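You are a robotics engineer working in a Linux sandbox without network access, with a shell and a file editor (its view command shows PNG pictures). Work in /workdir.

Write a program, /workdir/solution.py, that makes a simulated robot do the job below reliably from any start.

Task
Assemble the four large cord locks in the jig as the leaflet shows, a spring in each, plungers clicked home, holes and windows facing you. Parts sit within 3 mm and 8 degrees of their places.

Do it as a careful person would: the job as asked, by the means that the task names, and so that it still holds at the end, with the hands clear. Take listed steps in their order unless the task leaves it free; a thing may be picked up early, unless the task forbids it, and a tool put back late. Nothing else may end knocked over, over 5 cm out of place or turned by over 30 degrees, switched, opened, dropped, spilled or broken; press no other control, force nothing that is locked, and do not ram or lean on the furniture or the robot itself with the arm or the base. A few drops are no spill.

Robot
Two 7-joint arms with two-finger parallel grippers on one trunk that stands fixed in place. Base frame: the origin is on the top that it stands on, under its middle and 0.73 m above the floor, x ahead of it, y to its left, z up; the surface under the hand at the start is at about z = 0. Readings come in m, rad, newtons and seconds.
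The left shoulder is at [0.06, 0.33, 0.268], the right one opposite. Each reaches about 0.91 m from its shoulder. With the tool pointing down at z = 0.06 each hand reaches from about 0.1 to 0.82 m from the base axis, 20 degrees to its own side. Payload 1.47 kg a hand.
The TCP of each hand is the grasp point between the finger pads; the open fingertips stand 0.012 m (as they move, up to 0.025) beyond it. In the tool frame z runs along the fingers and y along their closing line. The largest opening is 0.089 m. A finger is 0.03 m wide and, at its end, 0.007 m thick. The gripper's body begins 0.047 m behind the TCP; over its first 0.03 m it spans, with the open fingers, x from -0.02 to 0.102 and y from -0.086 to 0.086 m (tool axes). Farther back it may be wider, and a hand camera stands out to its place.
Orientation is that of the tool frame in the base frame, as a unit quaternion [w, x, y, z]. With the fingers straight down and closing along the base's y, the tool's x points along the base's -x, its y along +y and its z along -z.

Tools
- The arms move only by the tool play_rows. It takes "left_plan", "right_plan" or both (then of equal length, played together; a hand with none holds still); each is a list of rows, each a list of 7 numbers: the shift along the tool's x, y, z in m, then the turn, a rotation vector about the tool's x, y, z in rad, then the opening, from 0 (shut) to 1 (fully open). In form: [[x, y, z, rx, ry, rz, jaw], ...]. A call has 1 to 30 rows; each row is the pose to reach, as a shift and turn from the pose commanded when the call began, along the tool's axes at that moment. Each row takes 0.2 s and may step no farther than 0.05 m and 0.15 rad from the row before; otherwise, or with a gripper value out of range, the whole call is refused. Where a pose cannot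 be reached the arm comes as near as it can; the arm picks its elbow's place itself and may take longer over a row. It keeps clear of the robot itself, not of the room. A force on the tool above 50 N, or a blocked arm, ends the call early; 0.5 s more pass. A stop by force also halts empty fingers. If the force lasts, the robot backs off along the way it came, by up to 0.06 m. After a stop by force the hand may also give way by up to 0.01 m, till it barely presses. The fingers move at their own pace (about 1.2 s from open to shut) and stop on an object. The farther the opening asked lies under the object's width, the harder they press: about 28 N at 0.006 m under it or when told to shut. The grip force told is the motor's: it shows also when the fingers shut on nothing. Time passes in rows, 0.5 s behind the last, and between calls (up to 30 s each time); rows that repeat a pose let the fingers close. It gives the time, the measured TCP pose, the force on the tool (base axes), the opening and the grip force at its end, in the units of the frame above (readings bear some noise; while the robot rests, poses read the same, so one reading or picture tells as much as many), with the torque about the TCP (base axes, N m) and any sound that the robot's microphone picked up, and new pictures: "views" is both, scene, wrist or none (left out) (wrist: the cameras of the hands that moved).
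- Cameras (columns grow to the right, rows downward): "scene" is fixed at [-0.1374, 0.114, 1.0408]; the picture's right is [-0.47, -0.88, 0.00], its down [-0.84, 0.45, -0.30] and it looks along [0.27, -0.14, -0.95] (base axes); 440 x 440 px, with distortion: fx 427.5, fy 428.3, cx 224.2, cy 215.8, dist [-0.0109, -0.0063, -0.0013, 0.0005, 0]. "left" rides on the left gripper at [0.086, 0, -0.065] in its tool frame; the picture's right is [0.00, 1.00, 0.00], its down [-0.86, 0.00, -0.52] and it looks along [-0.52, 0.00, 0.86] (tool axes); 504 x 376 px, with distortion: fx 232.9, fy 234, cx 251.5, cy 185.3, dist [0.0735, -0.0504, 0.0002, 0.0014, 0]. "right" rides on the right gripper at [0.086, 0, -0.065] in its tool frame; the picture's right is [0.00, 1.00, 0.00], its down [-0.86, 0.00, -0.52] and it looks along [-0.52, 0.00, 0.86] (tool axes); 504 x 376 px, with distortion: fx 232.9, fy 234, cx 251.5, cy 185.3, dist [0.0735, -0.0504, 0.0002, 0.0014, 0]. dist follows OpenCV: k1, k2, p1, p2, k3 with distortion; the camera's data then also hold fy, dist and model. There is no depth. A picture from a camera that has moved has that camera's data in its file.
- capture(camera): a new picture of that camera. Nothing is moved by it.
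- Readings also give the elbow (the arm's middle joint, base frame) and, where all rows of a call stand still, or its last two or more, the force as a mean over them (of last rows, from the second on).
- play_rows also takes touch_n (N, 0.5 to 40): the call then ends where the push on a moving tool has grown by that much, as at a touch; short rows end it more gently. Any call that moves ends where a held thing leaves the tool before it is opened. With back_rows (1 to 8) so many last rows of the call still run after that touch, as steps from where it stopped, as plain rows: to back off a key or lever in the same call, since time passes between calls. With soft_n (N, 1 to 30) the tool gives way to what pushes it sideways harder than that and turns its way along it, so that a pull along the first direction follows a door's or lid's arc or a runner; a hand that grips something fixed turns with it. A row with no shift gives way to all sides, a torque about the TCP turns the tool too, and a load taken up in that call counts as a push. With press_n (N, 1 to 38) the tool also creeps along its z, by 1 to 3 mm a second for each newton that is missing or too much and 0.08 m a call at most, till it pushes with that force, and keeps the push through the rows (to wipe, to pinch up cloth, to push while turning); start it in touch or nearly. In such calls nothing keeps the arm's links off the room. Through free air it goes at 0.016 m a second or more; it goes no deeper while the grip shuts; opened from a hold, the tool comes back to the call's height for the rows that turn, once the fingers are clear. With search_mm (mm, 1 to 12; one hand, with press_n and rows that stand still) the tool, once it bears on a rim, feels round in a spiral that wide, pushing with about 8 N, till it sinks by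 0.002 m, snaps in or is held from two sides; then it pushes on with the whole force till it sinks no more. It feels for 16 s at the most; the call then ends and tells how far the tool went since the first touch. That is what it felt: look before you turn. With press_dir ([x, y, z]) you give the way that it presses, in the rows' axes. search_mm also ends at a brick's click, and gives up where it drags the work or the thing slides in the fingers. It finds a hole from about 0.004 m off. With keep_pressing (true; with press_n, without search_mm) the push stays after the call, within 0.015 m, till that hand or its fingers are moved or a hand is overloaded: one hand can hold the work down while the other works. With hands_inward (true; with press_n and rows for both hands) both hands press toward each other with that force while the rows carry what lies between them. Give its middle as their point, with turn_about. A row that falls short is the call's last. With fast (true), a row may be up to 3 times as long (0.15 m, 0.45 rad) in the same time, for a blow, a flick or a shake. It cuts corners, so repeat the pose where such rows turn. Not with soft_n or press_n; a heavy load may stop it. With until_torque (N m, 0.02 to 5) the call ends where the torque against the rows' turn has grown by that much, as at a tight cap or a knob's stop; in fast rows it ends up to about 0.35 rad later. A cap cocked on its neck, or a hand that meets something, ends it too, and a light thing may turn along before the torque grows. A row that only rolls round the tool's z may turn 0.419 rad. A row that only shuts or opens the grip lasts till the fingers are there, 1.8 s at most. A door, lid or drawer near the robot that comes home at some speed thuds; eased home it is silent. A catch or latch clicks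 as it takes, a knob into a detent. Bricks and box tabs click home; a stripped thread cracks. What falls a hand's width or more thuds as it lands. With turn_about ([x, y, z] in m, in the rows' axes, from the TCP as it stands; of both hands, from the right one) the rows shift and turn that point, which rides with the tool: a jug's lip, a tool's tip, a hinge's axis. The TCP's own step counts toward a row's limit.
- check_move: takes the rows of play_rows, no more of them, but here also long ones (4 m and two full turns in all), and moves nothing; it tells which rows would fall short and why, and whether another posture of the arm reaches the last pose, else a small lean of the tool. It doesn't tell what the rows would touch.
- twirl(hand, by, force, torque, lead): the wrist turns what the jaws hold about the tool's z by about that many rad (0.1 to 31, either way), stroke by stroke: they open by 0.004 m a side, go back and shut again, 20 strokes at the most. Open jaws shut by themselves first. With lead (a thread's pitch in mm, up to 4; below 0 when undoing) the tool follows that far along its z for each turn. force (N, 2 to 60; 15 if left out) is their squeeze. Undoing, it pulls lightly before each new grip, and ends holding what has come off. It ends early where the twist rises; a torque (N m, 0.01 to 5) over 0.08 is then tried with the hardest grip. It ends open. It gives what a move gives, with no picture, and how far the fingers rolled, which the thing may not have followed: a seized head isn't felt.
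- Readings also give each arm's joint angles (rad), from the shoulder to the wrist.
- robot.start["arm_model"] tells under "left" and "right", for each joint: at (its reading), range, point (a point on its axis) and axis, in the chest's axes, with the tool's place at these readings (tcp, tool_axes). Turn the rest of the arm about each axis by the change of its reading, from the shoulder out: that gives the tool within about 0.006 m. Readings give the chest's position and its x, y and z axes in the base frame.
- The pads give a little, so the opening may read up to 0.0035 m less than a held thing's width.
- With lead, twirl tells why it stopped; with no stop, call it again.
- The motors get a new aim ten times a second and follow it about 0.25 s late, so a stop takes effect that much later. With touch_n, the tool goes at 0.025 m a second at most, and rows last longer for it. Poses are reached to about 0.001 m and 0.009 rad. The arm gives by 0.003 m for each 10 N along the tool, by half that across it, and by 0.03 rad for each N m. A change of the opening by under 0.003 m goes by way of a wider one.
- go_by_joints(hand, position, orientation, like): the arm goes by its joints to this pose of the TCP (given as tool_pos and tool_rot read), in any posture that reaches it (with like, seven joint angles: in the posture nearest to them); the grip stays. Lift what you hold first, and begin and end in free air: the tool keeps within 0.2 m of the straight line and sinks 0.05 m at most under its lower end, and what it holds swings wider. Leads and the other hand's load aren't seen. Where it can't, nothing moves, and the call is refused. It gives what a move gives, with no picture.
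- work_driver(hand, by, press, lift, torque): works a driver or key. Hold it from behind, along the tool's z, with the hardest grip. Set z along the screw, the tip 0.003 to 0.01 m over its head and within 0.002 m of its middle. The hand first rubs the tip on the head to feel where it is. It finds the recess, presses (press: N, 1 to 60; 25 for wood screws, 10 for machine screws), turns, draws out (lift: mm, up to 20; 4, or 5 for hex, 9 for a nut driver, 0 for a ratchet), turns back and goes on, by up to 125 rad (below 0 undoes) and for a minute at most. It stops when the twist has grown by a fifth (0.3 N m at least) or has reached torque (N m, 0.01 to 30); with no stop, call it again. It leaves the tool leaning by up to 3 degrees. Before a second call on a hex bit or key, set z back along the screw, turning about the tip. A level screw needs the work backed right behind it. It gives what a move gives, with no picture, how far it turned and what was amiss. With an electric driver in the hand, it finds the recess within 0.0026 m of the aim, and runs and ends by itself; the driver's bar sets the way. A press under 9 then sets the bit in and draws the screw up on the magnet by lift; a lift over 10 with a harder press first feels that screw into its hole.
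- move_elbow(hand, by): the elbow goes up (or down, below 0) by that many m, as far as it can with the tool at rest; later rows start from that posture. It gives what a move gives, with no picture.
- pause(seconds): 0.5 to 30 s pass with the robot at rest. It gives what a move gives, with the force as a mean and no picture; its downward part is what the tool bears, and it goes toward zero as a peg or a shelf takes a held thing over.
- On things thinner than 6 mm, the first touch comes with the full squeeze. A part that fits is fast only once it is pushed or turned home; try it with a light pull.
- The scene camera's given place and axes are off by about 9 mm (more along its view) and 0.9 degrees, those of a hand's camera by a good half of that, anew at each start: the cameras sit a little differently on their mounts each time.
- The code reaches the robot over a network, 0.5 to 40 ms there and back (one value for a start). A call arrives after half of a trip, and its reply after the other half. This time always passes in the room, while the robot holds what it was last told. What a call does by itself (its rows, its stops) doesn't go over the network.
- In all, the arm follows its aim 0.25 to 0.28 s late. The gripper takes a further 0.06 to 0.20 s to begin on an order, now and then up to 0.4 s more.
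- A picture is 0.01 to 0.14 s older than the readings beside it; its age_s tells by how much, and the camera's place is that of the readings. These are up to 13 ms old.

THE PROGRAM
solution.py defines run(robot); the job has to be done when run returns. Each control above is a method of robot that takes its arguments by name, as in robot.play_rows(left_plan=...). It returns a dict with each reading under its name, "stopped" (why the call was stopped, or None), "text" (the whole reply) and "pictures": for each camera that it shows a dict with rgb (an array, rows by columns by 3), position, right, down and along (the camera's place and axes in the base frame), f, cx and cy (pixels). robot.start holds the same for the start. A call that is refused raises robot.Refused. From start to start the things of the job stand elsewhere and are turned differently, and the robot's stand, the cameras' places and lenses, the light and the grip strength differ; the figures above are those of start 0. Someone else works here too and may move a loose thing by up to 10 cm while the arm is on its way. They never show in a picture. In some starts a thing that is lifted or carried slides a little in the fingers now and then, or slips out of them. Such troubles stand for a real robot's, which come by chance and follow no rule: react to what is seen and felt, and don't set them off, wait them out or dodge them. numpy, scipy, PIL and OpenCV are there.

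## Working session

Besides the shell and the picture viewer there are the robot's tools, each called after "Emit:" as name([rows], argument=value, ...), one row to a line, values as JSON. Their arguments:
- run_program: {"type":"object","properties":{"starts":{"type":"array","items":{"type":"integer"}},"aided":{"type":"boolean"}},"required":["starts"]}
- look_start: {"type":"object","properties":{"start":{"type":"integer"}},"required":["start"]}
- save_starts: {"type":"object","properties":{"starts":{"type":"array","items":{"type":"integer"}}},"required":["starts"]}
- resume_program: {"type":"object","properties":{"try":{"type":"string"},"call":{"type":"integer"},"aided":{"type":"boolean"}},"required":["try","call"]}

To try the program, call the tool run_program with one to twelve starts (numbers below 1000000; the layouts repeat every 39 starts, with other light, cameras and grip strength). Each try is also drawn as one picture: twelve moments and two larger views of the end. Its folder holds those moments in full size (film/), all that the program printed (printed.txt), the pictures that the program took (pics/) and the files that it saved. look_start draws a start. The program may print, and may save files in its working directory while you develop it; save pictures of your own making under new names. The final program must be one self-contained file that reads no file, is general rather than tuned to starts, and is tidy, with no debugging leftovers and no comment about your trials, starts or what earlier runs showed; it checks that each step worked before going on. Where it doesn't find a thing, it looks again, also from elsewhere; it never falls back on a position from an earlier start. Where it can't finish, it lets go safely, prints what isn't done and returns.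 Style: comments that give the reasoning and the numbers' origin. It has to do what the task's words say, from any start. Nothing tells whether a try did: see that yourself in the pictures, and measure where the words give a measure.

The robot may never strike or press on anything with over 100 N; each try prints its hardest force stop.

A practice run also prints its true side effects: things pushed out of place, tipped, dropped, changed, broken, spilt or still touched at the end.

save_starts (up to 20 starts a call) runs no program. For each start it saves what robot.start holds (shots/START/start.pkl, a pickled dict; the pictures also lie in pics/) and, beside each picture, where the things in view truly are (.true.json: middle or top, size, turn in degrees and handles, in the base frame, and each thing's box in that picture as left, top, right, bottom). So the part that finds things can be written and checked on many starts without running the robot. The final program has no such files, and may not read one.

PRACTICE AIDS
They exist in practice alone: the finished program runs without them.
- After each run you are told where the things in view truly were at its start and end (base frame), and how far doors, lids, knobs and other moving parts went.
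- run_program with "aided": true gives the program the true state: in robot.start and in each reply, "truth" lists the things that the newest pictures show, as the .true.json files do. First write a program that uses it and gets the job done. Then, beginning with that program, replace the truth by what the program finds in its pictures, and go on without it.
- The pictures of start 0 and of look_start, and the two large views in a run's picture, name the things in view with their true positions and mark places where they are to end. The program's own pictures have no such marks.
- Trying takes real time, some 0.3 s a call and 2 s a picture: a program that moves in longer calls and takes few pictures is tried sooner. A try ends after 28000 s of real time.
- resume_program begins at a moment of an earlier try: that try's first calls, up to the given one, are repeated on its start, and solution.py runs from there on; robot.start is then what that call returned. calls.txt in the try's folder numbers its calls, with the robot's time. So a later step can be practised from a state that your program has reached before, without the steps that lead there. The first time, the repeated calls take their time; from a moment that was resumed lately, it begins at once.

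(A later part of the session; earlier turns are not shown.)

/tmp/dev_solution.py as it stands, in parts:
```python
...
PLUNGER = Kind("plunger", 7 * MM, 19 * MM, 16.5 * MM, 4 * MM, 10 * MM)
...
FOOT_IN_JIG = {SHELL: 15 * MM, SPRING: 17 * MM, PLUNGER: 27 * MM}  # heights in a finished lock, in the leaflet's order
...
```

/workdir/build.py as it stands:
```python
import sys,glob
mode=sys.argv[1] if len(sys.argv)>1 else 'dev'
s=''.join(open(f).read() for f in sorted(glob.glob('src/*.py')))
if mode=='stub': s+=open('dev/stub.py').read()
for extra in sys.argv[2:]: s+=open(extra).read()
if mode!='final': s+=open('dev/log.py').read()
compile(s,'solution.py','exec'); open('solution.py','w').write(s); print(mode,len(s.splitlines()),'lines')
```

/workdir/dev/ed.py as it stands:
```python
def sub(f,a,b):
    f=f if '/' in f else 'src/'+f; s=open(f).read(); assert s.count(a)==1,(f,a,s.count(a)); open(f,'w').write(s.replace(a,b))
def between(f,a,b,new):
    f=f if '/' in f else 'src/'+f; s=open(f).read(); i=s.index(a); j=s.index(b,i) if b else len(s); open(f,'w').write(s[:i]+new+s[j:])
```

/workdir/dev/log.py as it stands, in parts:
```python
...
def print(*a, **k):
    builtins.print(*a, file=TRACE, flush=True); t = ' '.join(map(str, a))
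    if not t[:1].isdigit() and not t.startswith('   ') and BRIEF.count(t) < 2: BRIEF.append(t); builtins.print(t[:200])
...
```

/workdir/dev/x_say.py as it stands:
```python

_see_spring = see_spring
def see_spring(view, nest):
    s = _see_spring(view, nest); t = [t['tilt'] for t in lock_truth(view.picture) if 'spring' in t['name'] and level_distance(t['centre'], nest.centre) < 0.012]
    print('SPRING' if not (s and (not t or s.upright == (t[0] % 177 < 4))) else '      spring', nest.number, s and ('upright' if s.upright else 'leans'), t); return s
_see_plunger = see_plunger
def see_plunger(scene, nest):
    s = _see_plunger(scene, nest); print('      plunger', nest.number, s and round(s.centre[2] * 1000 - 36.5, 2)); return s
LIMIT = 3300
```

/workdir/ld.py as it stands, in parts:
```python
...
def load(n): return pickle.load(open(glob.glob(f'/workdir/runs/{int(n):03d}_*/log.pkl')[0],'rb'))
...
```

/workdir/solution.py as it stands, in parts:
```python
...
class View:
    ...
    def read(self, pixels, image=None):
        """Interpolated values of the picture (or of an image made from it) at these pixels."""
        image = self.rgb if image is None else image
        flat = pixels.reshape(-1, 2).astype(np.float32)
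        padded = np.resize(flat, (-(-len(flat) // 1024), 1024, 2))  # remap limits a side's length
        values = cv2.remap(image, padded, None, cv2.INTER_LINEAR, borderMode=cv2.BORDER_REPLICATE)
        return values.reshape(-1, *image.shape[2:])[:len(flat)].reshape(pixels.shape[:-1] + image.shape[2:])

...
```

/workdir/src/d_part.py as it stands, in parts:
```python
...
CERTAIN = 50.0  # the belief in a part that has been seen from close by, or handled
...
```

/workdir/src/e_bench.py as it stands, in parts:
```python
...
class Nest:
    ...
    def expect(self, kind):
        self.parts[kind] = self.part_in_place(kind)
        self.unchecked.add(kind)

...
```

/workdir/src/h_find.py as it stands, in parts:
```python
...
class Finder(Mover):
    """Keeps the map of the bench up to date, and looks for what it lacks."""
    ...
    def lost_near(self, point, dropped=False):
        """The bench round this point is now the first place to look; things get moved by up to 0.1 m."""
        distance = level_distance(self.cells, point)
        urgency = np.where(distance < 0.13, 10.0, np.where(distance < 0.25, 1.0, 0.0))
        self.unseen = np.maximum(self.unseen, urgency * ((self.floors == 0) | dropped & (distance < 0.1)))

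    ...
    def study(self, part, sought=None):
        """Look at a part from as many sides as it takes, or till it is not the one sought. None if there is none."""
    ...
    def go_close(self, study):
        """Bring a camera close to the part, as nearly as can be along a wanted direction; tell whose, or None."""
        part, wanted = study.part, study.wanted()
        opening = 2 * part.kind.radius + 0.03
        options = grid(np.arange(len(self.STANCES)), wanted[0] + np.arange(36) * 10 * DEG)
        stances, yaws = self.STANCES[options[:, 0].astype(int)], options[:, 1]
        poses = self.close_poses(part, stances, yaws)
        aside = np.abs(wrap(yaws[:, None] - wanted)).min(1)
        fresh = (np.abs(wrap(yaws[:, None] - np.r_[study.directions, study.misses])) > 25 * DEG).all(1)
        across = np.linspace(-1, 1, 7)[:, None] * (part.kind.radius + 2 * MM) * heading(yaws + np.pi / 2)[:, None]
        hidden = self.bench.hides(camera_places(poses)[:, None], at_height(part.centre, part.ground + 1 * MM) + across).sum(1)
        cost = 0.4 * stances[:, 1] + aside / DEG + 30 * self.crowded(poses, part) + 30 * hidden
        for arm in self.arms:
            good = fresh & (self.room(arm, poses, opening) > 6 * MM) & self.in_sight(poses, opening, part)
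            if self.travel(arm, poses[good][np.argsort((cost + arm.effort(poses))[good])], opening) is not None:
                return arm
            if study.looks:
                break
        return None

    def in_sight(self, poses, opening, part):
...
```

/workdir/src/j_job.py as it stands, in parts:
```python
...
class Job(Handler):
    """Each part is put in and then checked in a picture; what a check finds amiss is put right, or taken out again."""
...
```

View /workdir/v/a.png

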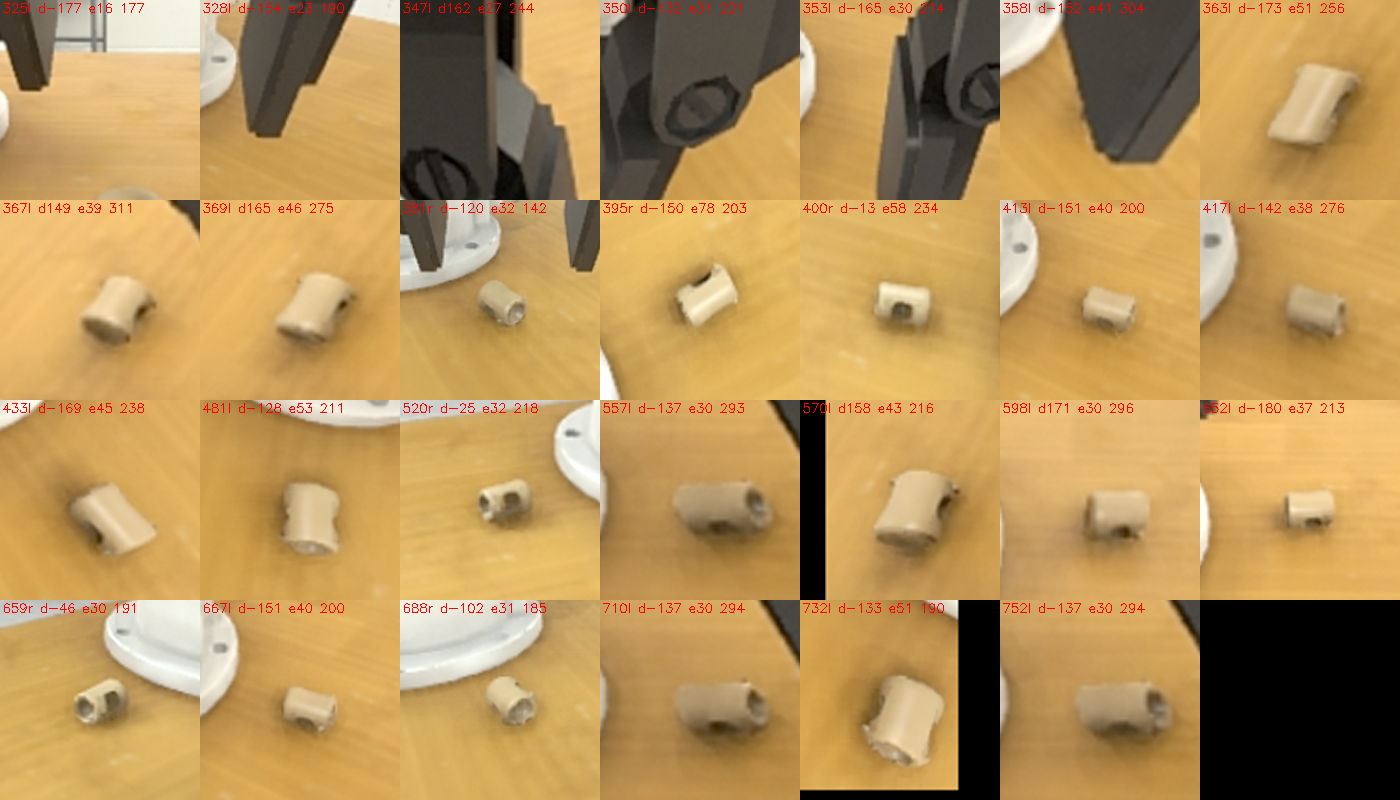

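```bash
cd /workdir && python - <<'E'
import sys; sys.path.insert(0,'dev')
from ed import *
sub('h_find.py','''            if study.looks:
                break
        return None
''','''            if part.belief >= CERTAIN and study.looks:  # that will do for moving it into the main hand's reach
                break
        return None
''')
E
cat > dev/x_resume.py <<'E'

LIMIT = 1300
_assemble = Job.assemble
def assemble(self):
    for n in self.bench.nests:
        for k in FOOT_IN_JIG:
            if (n.number, k) != (4, PLUNGER): n.expect(k)
        n.unchecked.clear(); n.clicked = n.number < 4
    self.lost_near(np.array([0.13, -0.2, 0]), dropped=True)
    return _assemble(self)
Job.assemble = assemble
Finder.spot_jig = lambda self: (np.array([0.265, 0.07, 0]), 0.0)
_run0 = run
def run(robot):
    import pickle
    start = dict(robot.start)
    start.setdefault('arm_model', pickle.load(open('/workdir/shots/8/start.pkl', 'rb'))['arm_model'])
    start['pictures'] = {c: robot.r.capture(camera=c)['pictures'][c] for c in ('scene', 'left', 'right')}
    robot.start = start
    _run0(robot)
E
python build.py dev dev/x_say.py dev/x_resume.py; sed -n 308,330p runs/040_start671/calls.txt | tr '\n' ';'; ls runs/040_start671/pics | tail -1
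```

```text
dev 2312 lines
308 708.5 s play_rows;309 709.8 s play_rows;310 711.8 s play_rows;311 711.8 s check_move;312 714.5 s play_rows;313 715.8 s check_move;314 718.1 s play_rows;315 720.7 s check_move;316 725.8 s play_rows;317 727.7 s check_move;318 730.0 s play_rows;319 731.3 s check_move;320 734.4 s play_rows;321 736.3 s check_move;322 738.4 s play_rows;323 739.8 s check_move;324 743.3 s play_rows;325 744.1 s check_move;326 747.3 s play_rows;327 749.1 s check_move;328 749.3 s check_move;329 754.0 s play_rows;330 758.5 s play_rows;769_left.png
```

```bash
cd /workdir && ls && ls runs | tail -20 && cat dev/x_resume.py && md5sum solution.py old/final_040.py
```

```text
b1.out
b1.py
b2.py
b3.py
b4.py
base.py
bel.pkl
bores.pkl
build.py
c1.py
c2.py
c3.py
c4.py
c5.py
cal.pkl
cal0.npy
col.pkl
cr.py
d1.py
d2.py
dev
e1.py
ends.pkl
ev.py
ev2.py
ex.py
f1.py
f2.py
f3.py
f4.py
f5.py
f6.py
feat.pkl
g1.py
g2.py
g3.py
g4.py
g5.py
g6.py
h1.py
h2.py
holes.pkl
id.pkl
j1.py
j2.py
j3.py
j4.py
j5.py
jigs.pkl
k1.py
k10.py
k11.py
k12.py
k13.py
k14.py
k15.py
k16.py
k2.py
k3.py
k4.py
k5.py
k6.py
k7.py
k8.py
k9.py
kinds.pkl
lay.py
lay2.py
ld.py
lying.pkl
m1.py
m10.py
m11.py
m2.py
m3.py
m4.py
m5.py
m6.py
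m7.py
m8.py
m9.py
meas.pkl
mont.py
n1.py
n10.py
n11.py
n12.py
n13.py
n14.py
n15.py
n16.py
n17.py
n18.py
n19.py
n2.py
n20.py
n21.py
n22.py
n23.py
n3.py
n4.py
n5.py
n6.py
n7.py
n8.py
n9.py
o1.py
o2.py
o3.py
o4.py
o5.py
o6.py
off.py
old
p1.py
p2.py
p3.py
p4.py
p5.py
p6.py
p7.py
pics
pl.pkl
post.pkl
q1.py
q10.py
q2.py
q3.py
q4.py
q5.py
q6.py
q7.py
q8.py
q9.py
rings.pkl
rings2.pkl
runs
s1.py
s10.py
s11.py
s12.py
s13.py
s14.py
s15.py
s16.py
s17.py
s18.py
s19.py
s2.py
s20.py
s3.py
s4.py
s5.py
s6.py
s7.py
s8.py
s9.py
shl.pkl
shots
sight.pkl
solution.py
src
start0
su.py
t1.py
t2.py
t3.py
t4.py
t5.py
tr.py
trace.txt
v
why.py
038_start263
038_start266
038_start273
038_start277
039_start256
039_start263
039_start273
039_start277
040_start301
040_start344
040_start412
040_start487
040_start533
040_start608
040_start671
040_start729
040_start796
040_start850
040_start913
040_start978

LIMIT = 1300
_assemble = Job.assemble
def assemble(self):
    for n in self.bench.nests:
        for k in FOOT_IN_JIG:
            if (n.number, k) != (4, PLUNGER): n.expect(k)
        n.unchecked.clear(); n.clicked = n.number < 4
    self.lost_near(np.array([0.13, -0.2, 0]), dropped=True)
    return _assemble(self)
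Job.assemble = assemble
Finder.spot_jig = lambda self: (np.array([0.265, 0.07, 0]), 0.0)
_run0 = run
def run(robot):
    import pickle
    start = dict(robot.start)
    start.setdefault('arm_model', pickle.load(open('/workdir/shots/8/start.pkl', 'rb'))['arm_model'])
    start['pictures'] = {c: robot.r.capture(camera=c)['pictures'][c] for c in ('scene', 'left', 'right')}
    robot.start = start
    _run0(robot)
feb5b858347f5152d231864642437cd8  solution.py
062f02a4ae6fb5a3b9f1189be96ba1dd  old/final_040.py
```

```bash
cd /workdir && sed -n 315,335p runs/040_start671/calls.txt | cut -c1-200; diff -r old/c12 src; ls runs/040_start671
```

```text
315 720.7 s check_move
316 725.8 s play_rows
317 727.7 s check_move
318 730.0 s play_rows
319 731.3 s check_move
320 734.4 s play_rows
321 736.3 s check_move
322 738.4 s play_rows
323 739.8 s check_move
324 743.3 s play_rows
325 744.1 s check_move
326 747.3 s play_rows
327 749.1 s check_move
328 749.3 s check_move
329 754.0 s play_rows
330 758.5 s play_rows
331 758.5 s check_move
332 762.6 s play_rows
333 767.1 s play_rows
334 769.9 s move_elbow
335 769.9 s check_move
diff -r old/c12/h_find.py src/h_find.py
214c214
<             if study.looks:
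---
>             if part.belief >= CERTAIN and study.looks:  # that will do for moving it into the main hand's reach
calls.txt
film
film.png
pics
printed.txt
solution.py
```

Emit:
resume_program(try="040_start671", call=324, aided=true)

```text
start 671: the program ran to its end; ended at 1419 s after 265 calls; force stops 0; side effects: none; picture: runs/041_start671/film.png
truly, at the start (base frame, m): large lock shell middle [0.197, -0.013, 0.011], turned 58.0 degrees; lock spring middle [0.302, 0.116, 0.007], turned -43.0 degrees; large lock shell middle [0.189, 0.174, 0.011], turned -60.0 degrees; large lock shell middle [0.349, 0.196, 0.011], turned -18.0 degrees; lock spring middle [0.301, 0.266, 0.007], turned -45.0 degrees; large lock shell middle [0.17, 0.234, 0.011], turned -88.0 degrees; lock spring middle [0.279, -0.163, 0.007], turned -90.0 degrees; large lock plunger middle [0.315, -0.152, 0.01], turned -45.0 degrees; large lock plunger middle [0.096, -0.048, 0.01], turned -132.0 degrees; large lock plunger middle [0.217, 0.123, 0.01], turned -34.0 degrees; large lock plunger middle [0.139, -0.22, 0.01], turned 104.0 degrees; cord lock leaflet middle [0.551, 0.074, 0.133], turned -90.0 degrees; stock carton middle [0.585, 0.353, 0.147], turned -85.0 degrees; stock carton middle [0.585, 0.347, 0.105], turned -89.0 degrees; stock carton middle [0.585, 0.353, 0.063], turned -93.0 degrees; spring block middle [0.36, 0.07, 0.006], turned -90.0 degrees
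truly, at the end (base frame, m): large lock shell middle [0.263, 0.145, 0.026], turned 90.0 degrees; large lock shell middle [0.264, 0.096, 0.026], turned -92.0 degrees; large lock shell middle [0.264, 0.046, 0.026], turned 89.0 degrees; large lock shell middle [0.264, -0.005, 0.026], turned 91.0 degrees; lock spring middle [0.264, 0.046, 0.024], turned -176.0 degrees; large lock plunger middle [0.264, 0.046, 0.037], turned -90.0 degrees; large lock plunger middle [0.264, 0.096, 0.037], turned -88.0 degrees; large lock plunger middle [0.264, 0.145, 0.037], turned -90.0 degrees; large lock plunger middle [0.264, -0.005, 0.037], turned -90.0 degrees; buckle leaflet middle [0.554, -0.63, 0.133], turned -90.0 degrees; stock carton middle [0.585, 0.353, 0.147], turned -85.0 degrees; blue buckle body middle [0.376, -0.393, 0.006], turned -84.0 degrees; black buckle body middle [0.294, -0.392, 0.007], turned -82.0 degrees; stock carton middle [0.585, 0.347, 0.105], turned -89.0 degrees; red buckle body middle [0.203, -0.392, 0.006], turned -80.0 degrees; stock carton middle [0.585, 0.353, 0.063], turned -93.0 degrees
All four locks are assembled.
```

```bash
cd /workdir && python ev.py 041_start671 | cut -c1-220 | tail -80; cat runs/041_start671/printed.txt | tail -20
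```

```text
sl*3 c NO sl*12 X P P c c stsp(38.4,-225.5)b7.1T P P sl*3 P sr*4 P P c NO*7 c bepl(41.2,-227.9)b0.4T P P c c bepl(44.4,-229.1)b5.6T P P sl*11 X sl*29 P bepl(42.6,-222.8)b4.5T 207:GRIP(r42,-220,30,-80,25 o 0.0138 g 13.2) 
 P P c c bepl(160.3,-56.4)b2.8T c bepl(162.1,-50.3)b2.2T bepl(161.2,-52.9)b4.4T 227:GRIP(l160,-67,28,80,0 o 0.014 g 13.1) 232:DOWN(l194,-59,35,-40,-72)
 c bepl(187.2,-53.3)b5.1 c bepl(187.,-53.4)b6.6 c bepl(186.3,-54.1)b5.8 c bepl(186.2,-52.7)b9.7 c bepl(186.3,-53.8)b10.4 c bepl(186.8,-54.4)b10.7 bepl(186.6,-53.9)b8.0 249:GRIP(l188,-53,37,-149,-0 o 0.014 g 12.5) 'snap' 
 P P
All four locks are assembled.
```

View /workdir/runs/041_start671/film.png

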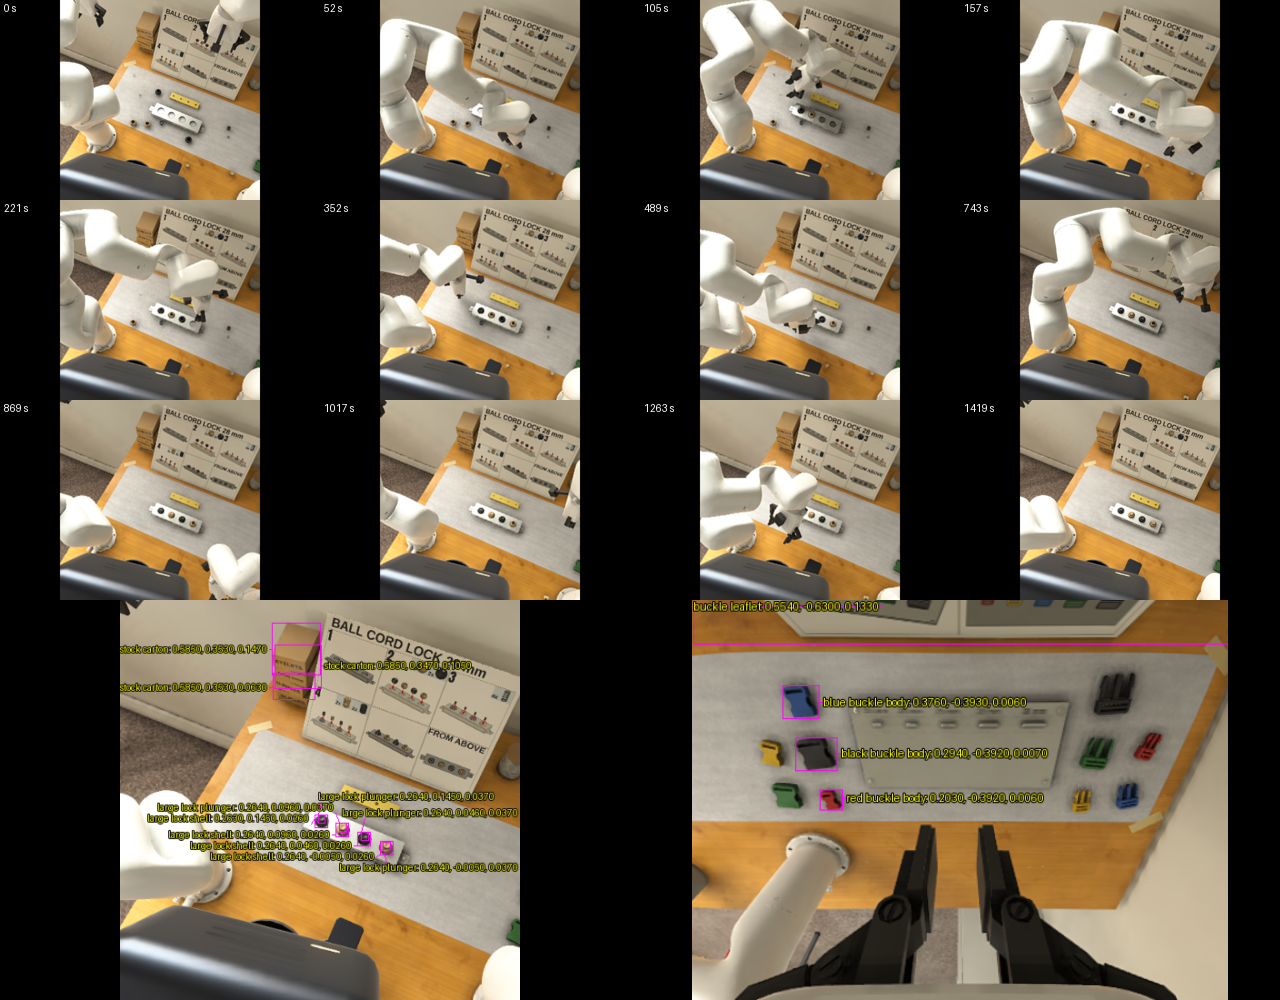

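```bash
cd /workdir && sed -n 1,330p src/h_find.py
```

```text
# ---------------------------------------------------------------- searching the bench

class Finder(Mover):
    """Keeps the map of the bench up to date, and looks for what it lacks."""

    ROUND_HEIGHTS = (0.14, 0.11, 0.09)  # each round of searching looks from lower down, and from other places

    def __init__(self, robot):
        super().__init__(robot)
        self.cells = self.floors = self.unseen = None
        self.outlooks, self.search_round, self.ruled_out = {}, 0, []

    def scene(self, arm, floor=0.0):
        return Scene(arm.view(), self.bench, floor)

    def overviews(self):
        """The first pictures, and then as many more as are wanted, for which the hands make way and look about."""
        yield from (self.robot.start["pictures"][camera] for camera in ("scene", *ARM_BASES))
        for azimuth in np.array([70, 20, -25]) * DEG:
            for arm in self.arms:
                way = np.sign(arm.base[1]) * azimuth
                goal = np.r_[arm.base + 0.4 * heading(way) + HIGH * UP, way + np.pi, 0]
                arm.follow(np.array([*arm.leg(arm.pose, goal, swing=True), goal]), look=True, touch_n=8)  # walls may be near
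                yield from arm.reply["pictures"].values()
            yield self.robot.capture(camera="scene")["pictures"]["scene"]

    def spot_jig(self):
        """The jig's rough centre and yaw."""
        for picture in self.overviews():
            if found := find_jig(View(picture)):
                return found
        raise Setback("the jig is not to be seen")

    def locate_jig(self):
        """Measure the jig, and the main hand's camera with it, in pictures from all round."""
        self.bench = bench = self.bench or Bench(*self.spot_jig())
        self.arms.sort(key=lambda arm: level_distance(arm.base, bench.centre))
        arm, views = self.main, []
        for yaw, opening in ((90, MAX_OPENING), (0, 0.045), (180, 0.02), (270, MAX_OPENING)):
            yaws = bench.yaw + (yaw + np.array([0, 20, -20, 40, -40])) * DEG
            goals = poses_holding(bench.centre, np.array([0.02, 0, 0.11]), yaws, 0.0)
            if self.travel(arm, goals[self.room(arm, goals, opening) > 10 * MM], opening) is not None:
                views.append(arm.view())
        if len(views) < 2:
            raise Setback("the jig cannot be looked at from close by")
        arm.mount, centre, yaw = fit_jig(views, calibrate(views), bench.centre, bench.yaw)
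        bench.place_jig(centre, yaw)
        fits = [view.support(*view.trace(bench.from_jig(jig_outline())), 1.4).mean() for view in views]
        if np.mean(fits) < 0.4:  # about 0.63 if all is right, and 0.3 if it is out by one nest
            raise Setback("the close pictures do not show the jig as expected")
        self.lay_out_search(0)
        for view in views:
            self.update_map(Scene(view, bench))

    def lay_out_search(self, search_round):
        """Cells of bench to look at, and for each arm the poses that would show them."""
        bench, half = self.bench, JIG_SIZE[:2] / 2 + 2 * MM
        cells = bench.from_jig(np.concatenate([
            grid(np.arange(-0.34, 0.26, 0.02), np.arange(-0.46, 0.47, 0.02), [0.005]),
            grid([-half[0], half[0]], np.linspace(-half[1], half[1], 12), [0.002])]))  # the foot of the jig's walls
        cells = cells[bench.is_open_bench(cells)]
        tops = bench.from_jig(np.concatenate([grid([-0.02, 0.02], np.linspace(-0.1, 0.1, 9), [JIG_TOP]),
                                              grid([BLOCK_BEHIND_JIG], np.linspace(-0.06, 0.06, 5), [BLOCK_TOP])]))
        nests = [at_height(nest.centre, JIG_TOP) for nest in bench.nests]
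        self.cells = np.concatenate([cells, np.concatenate([tops, nests]) + 0.005 * UP])
        self.floors = np.r_[np.zeros(len(cells)), tops[:, 2], np.full(len(nests), NEST_FLOOR)]
        # Only a stray is beyond the area, on top of something or in a nest.
        self.unseen = np.where((bench.beyond_area(self.cells) < 0) & (self.floors == 0), 1.0, 0.5 * (search_round > 0))
        self.search_round, self.ruled_out = search_round, []
        phase = 0.37 * search_round
        # Radius, camera's direction and pitch. To see the foot of its own base, an arm has to lean its hand.
        stances = np.concatenate([grid(np.arange(0.17, 0.7, 0.075), (np.arange(8) + phase) * 45 * DEG, [0.0]),
                                  grid([0.17, 0.21, 0.245], np.array([135, 180, 225]) * DEG, [30 * DEG])])
        options = np.concatenate([grid([radius], np.arange(-2.2 + phase * 0.07 / radius, 2.2, 0.07 / radius), [facing], [pitch])
                                  for radius, facing, pitch in stances])
        radius, azimuth, facing, pitch = options.T
        for arm in self.arms:
            places = arm.base + radius[:, None] * heading(azimuth) + self.ROUND_HEIGHTS[search_round % 3] * UP
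            poses = np.c_[places, azimuth + facing, pitch][bench.beyond_area(places) < 0.05]
            poses = poses[self.room(arm, poses, MAX_OPENING) > 15 * MM]
            self.outlooks[arm] = poses, np.array([self.cells_shown(pose) for pose in poses]).reshape(-1, len(self.cells))

    def cells_shown(self, pose):
        """The cells that the camera shows well: beside and before the open fingers, near, and not too flatly."""
        camera = camera_places(pose[None])[0]
        sight = self.cells - camera
        back, left, depth = (sight @ tool_axes(pose)).T
        shown = (back < 0.05 * depth) & (back > -0.75 * depth) & (np.abs(left) < 0.8 * depth)
        shown &= (np.linalg.norm(sight, axis=1) < Scene.RANGE - 0.01) & (unit(sight)[:, 2] < -0.55)
        shown[shown] = ~self.bench.hides(camera, self.cells[shown])
        return shown

    def look_somewhere_new(self, arm):
        poses, shown = self.outlooks[arm]
        gain = shown @ self.unseen
        order = np.argsort(-gain / (1 + arm.effort(poses) / 60))
        order = order[gain[order] > 1.9]
        chosen = self.travel(arm, poses[order], MAX_OPENING)
        if chosen is None:
            self.outlooks[arm] = np.delete(poses, order[:10], 0), np.delete(shown, order[:10], 0)
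            return len(order) > 10
        shown = shown[order[chosen]]
        for floor in {0.0, *self.floors[shown & (self.unseen > 0)]}:
            self.update_map(self.scene(arm, floor))
        self.unseen[shown] = 0
        return True

    def update_map(self, scene):
        """A part that is seen again gains belief; one that should be in sight and is not loses it."""
        not_loose = self.ruled_out + [part for nest in self.bench.nests for part in nest.parts.values()]
        sighted = [part for part in scene.parts() if not any(part.overlaps(other) for other in not_loose)]
        for known in self.bench.parts:
            expected = known.floor == scene.floor and scene.shows(known)
            if expected and not any(scene.covers(known, part.centre) for part in sighted):
                known.belief = min(known.belief, 6) - 4
        self.bench.parts = [known for known in self.bench.parts if known.belief > -5]
        for part in sighted:
            same = [known for known in self.bench.parts if known.overlaps(part)]
            best = max([part, *same], key=lambda one: one.belief)
            best.belief += 1.5 * any(known.kind is part.kind for known in same)
            self.bench.add(best)

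    def lost_near(self, point, dropped=False):
        """The bench round this point is now the first place to look; things get moved by up to 0.1 m."""
        distance = level_distance(self.cells, point)
        urgency = np.where(distance < 0.13, 10.0, np.where(distance < 0.25, 1.0, 0.0))
        self.unseen = np.maximum(self.unseen, urgency * ((self.floors == 0) | dropped & (distance < 0.1)))

    def find(self, kind, colour):
        """The study of such a part. The likelier and cheaper ways of finding one are tried first."""
        tried, last_round = [], self.search_round + 2
        while True:
            untried = [part for part in self.bench.parts if not any(part.overlaps(other) for other in tried)]
            likely = [part for part in untried if (part.kind, part.colour) == (kind, colour) and part.belief > 0]
            doubtful = sorted((part for part in untried if part.belief < CERTAIN), key=lambda part: -part.belief)
            alike = [part for part in doubtful if part.kind is kind]
            if likely:
                part = min(likely, key=lambda part: level_distance(part.centre, self.bench.centre) + (part.belief < 2))
            elif self.look_somewhere_new(self.main):
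                continue
            elif alike:
                part = alike[0]
            elif self.look_somewhere_new(self.arms[1]):
                continue
            elif doubtful:
                part = doubtful[0]
            elif self.search_round < last_round:
                self.lay_out_search(self.search_round + 1)
                tried = []
                for part in self.bench.parts:
                    part.belief = min(part.belief, 6)
                continue
            else:
                raise DeadEnd(f"no {colour} {kind.name} is to be seen")
            tried.append(part)
            with contextlib.suppress(OutOfSight):
                study = self.study(part, (kind, colour))
                if study and (study.part.kind, study.part.colour) == (kind, colour):
                    return study

    def study(self, part, sought=None):
        """Look at a part from as many sides as it takes, or till it is not the one sought. None if there is none."""
        study = Study(part)
        while len(study.looks) < 6 and len(study.misses) < 3 and len(study.wanted()):
            arm = self.go_close(study)
            if arm is None and not study.looks:
                raise OutOfSight(f"the {part} cannot be looked at")
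            if arm is None:
                break
            scene = self.scene(arm, part.floor)
            if not study.looks and part.floor == 0:
                self.update_map(scene)
            before, found = study.part, study.add(scene)
            if not found and study.looks and before.belief >= CERTAIN:
                continue  # it was plain to see a moment ago, so something may hide it from this side
            self.bench.forget(before)
            if part.belief > 3 and not (found and study.part.overlaps(part)):
                self.lost_near(part.centre, dropped=part.floor > 0)
            if not found:
                return None if study.looks else self.ruled_out.append(part)
            self.bench.add(study.part)
            if sought and study.sure_of_colour and (study.part.kind, study.part.colour) != sought:
                break
        return study if study.part.belief >= CERTAIN else None

    # Elevation (degrees), distance (mm) and pitch (degrees) of a close look. The low ones show a
    # hole best; the others fit in tight places.
    STANCES = np.array([[30, 85, 38], [36, 115, 25], [62, 115, 0], [50, 135, 0], [32, 140, 25], [45, 160, 30],
                        [38, 175, 0], [40, 200, 25]])

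    def close_poses(self, part, stances, yaws):
        (elevation, distance, pitch) = (stances * [DEG, MM, DEG]).T
        cameras = part.centre + distance[:, None] * (np.sin(elevation)[:, None] * UP - np.cos(elevation)[:, None] * heading(yaws))
        return raised(poses_holding(cameras, MOUNT_PLACE, yaws, pitch), 2 * part.kind.radius + 0.03, part.floor + LOOK_HEIGHT)

    def go_close(self, study):
        """Bring a camera close to the part, as nearly as can be along a wanted direction; tell whose, or None."""
        part, wanted = study.part, study.wanted()
        opening = 2 * part.kind.radius + 0.03
        options = grid(np.arange(len(self.STANCES)), wanted[0] + np.arange(36) * 10 * DEG)
        stances, yaws = self.STANCES[options[:, 0].astype(int)], options[:, 1]
        poses = self.close_poses(part, stances, yaws)
        aside = np.abs(wrap(yaws[:, None] - wanted)).min(1)
        fresh = (np.abs(wrap(yaws[:, None] - np.r_[study.directions, study.misses])) > 25 * DEG).all(1)
        across = np.linspace(-1, 1, 7)[:, None] * (part.kind.radius + 2 * MM) * heading(yaws + np.pi / 2)[:, None]
        hidden = self.bench.hides(camera_places(poses)[:, None], at_height(part.centre, part.ground + 1 * MM) + across).sum(1)
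        cost = 0.4 * stances[:, 1] + aside / DEG + 30 * self.crowded(poses, part) + 30 * hidden
        for arm in self.arms:
            good = fresh & (self.room(arm, poses, opening) > 6 * MM) & self.in_sight(poses, opening, part)
            if self.travel(arm, poses[good][np.argsort((cost + arm.effort(poses))[good])], opening) is not None:
                return arm
            if part.belief >= CERTAIN and study.looks:  # that will do for moving it into the main hand's reach
                break
        return None

    def in_sight(self, poses, opening, part):
        foot = at_height(part.centre, part.ground + 3 * MM)
        return would_see(poses, opening, part.centre) & ~self.bench.hides(camera_places(poses), foot)

    def crowded(self, poses, part):
        """From which of these poses would another part be in line with this one?"""
        sights, crowded = unit(part.centre - camera_places(poses)), np.zeros(len(poses), bool)
        for other in self.bench.parts:
            if other.belief > 0 and not other.overlaps(part):
                apart = np.linalg.norm(np.cross(other.centre - part.centre, sights), axis=1)
                crowded |= apart < (other.kind.height + part.kind.height) / 2 + 5 * MM
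        return crowded
```

```bash
cd /workdir && cp -r src old/c13 && python build.py final && cp solution.py old/final_042.py && diff solution.py old/final_040.py; python -c "import ast;ast.parse(open('solution.py').read())"; grep -n "open(\|pickle\|truth" solution.py; ls runs | sed 's/.*_start//' | sort -n | uniq | tail -20 | tr '\n' ' '; python -c "
s=[1013,1102,1187,1260,1349,1431,1526,1604,1717,1809]
print([x%39 for x in s]); print([x%39 for x in [301,344,412,487,533,608,671,729,796,850,913,978]])"; uptime; nproc
```

```text
final 2197 lines
1734c1734
<             if part.belief >= CERTAIN and study.looks:  # that will do for moving it into the main hand's reach
---
>             if study.looks:
1937:    def move_into_open(self, study):
1955:            self.move_into_open(study)
2049:            self.move_into_open(study)
256 259 261 263 266 271 273 277 301 344 412 487 533 608 671 729 796 850 913 978 [38, 10, 17, 12, 23, 27, 5, 5, 1, 15]
[28, 32, 22, 19, 26, 23, 8, 27, 16, 31, 16, 3]
 23:04:11 up 10:55,  0 users,  load average: 0.08, 0.09, 0.14
2
```

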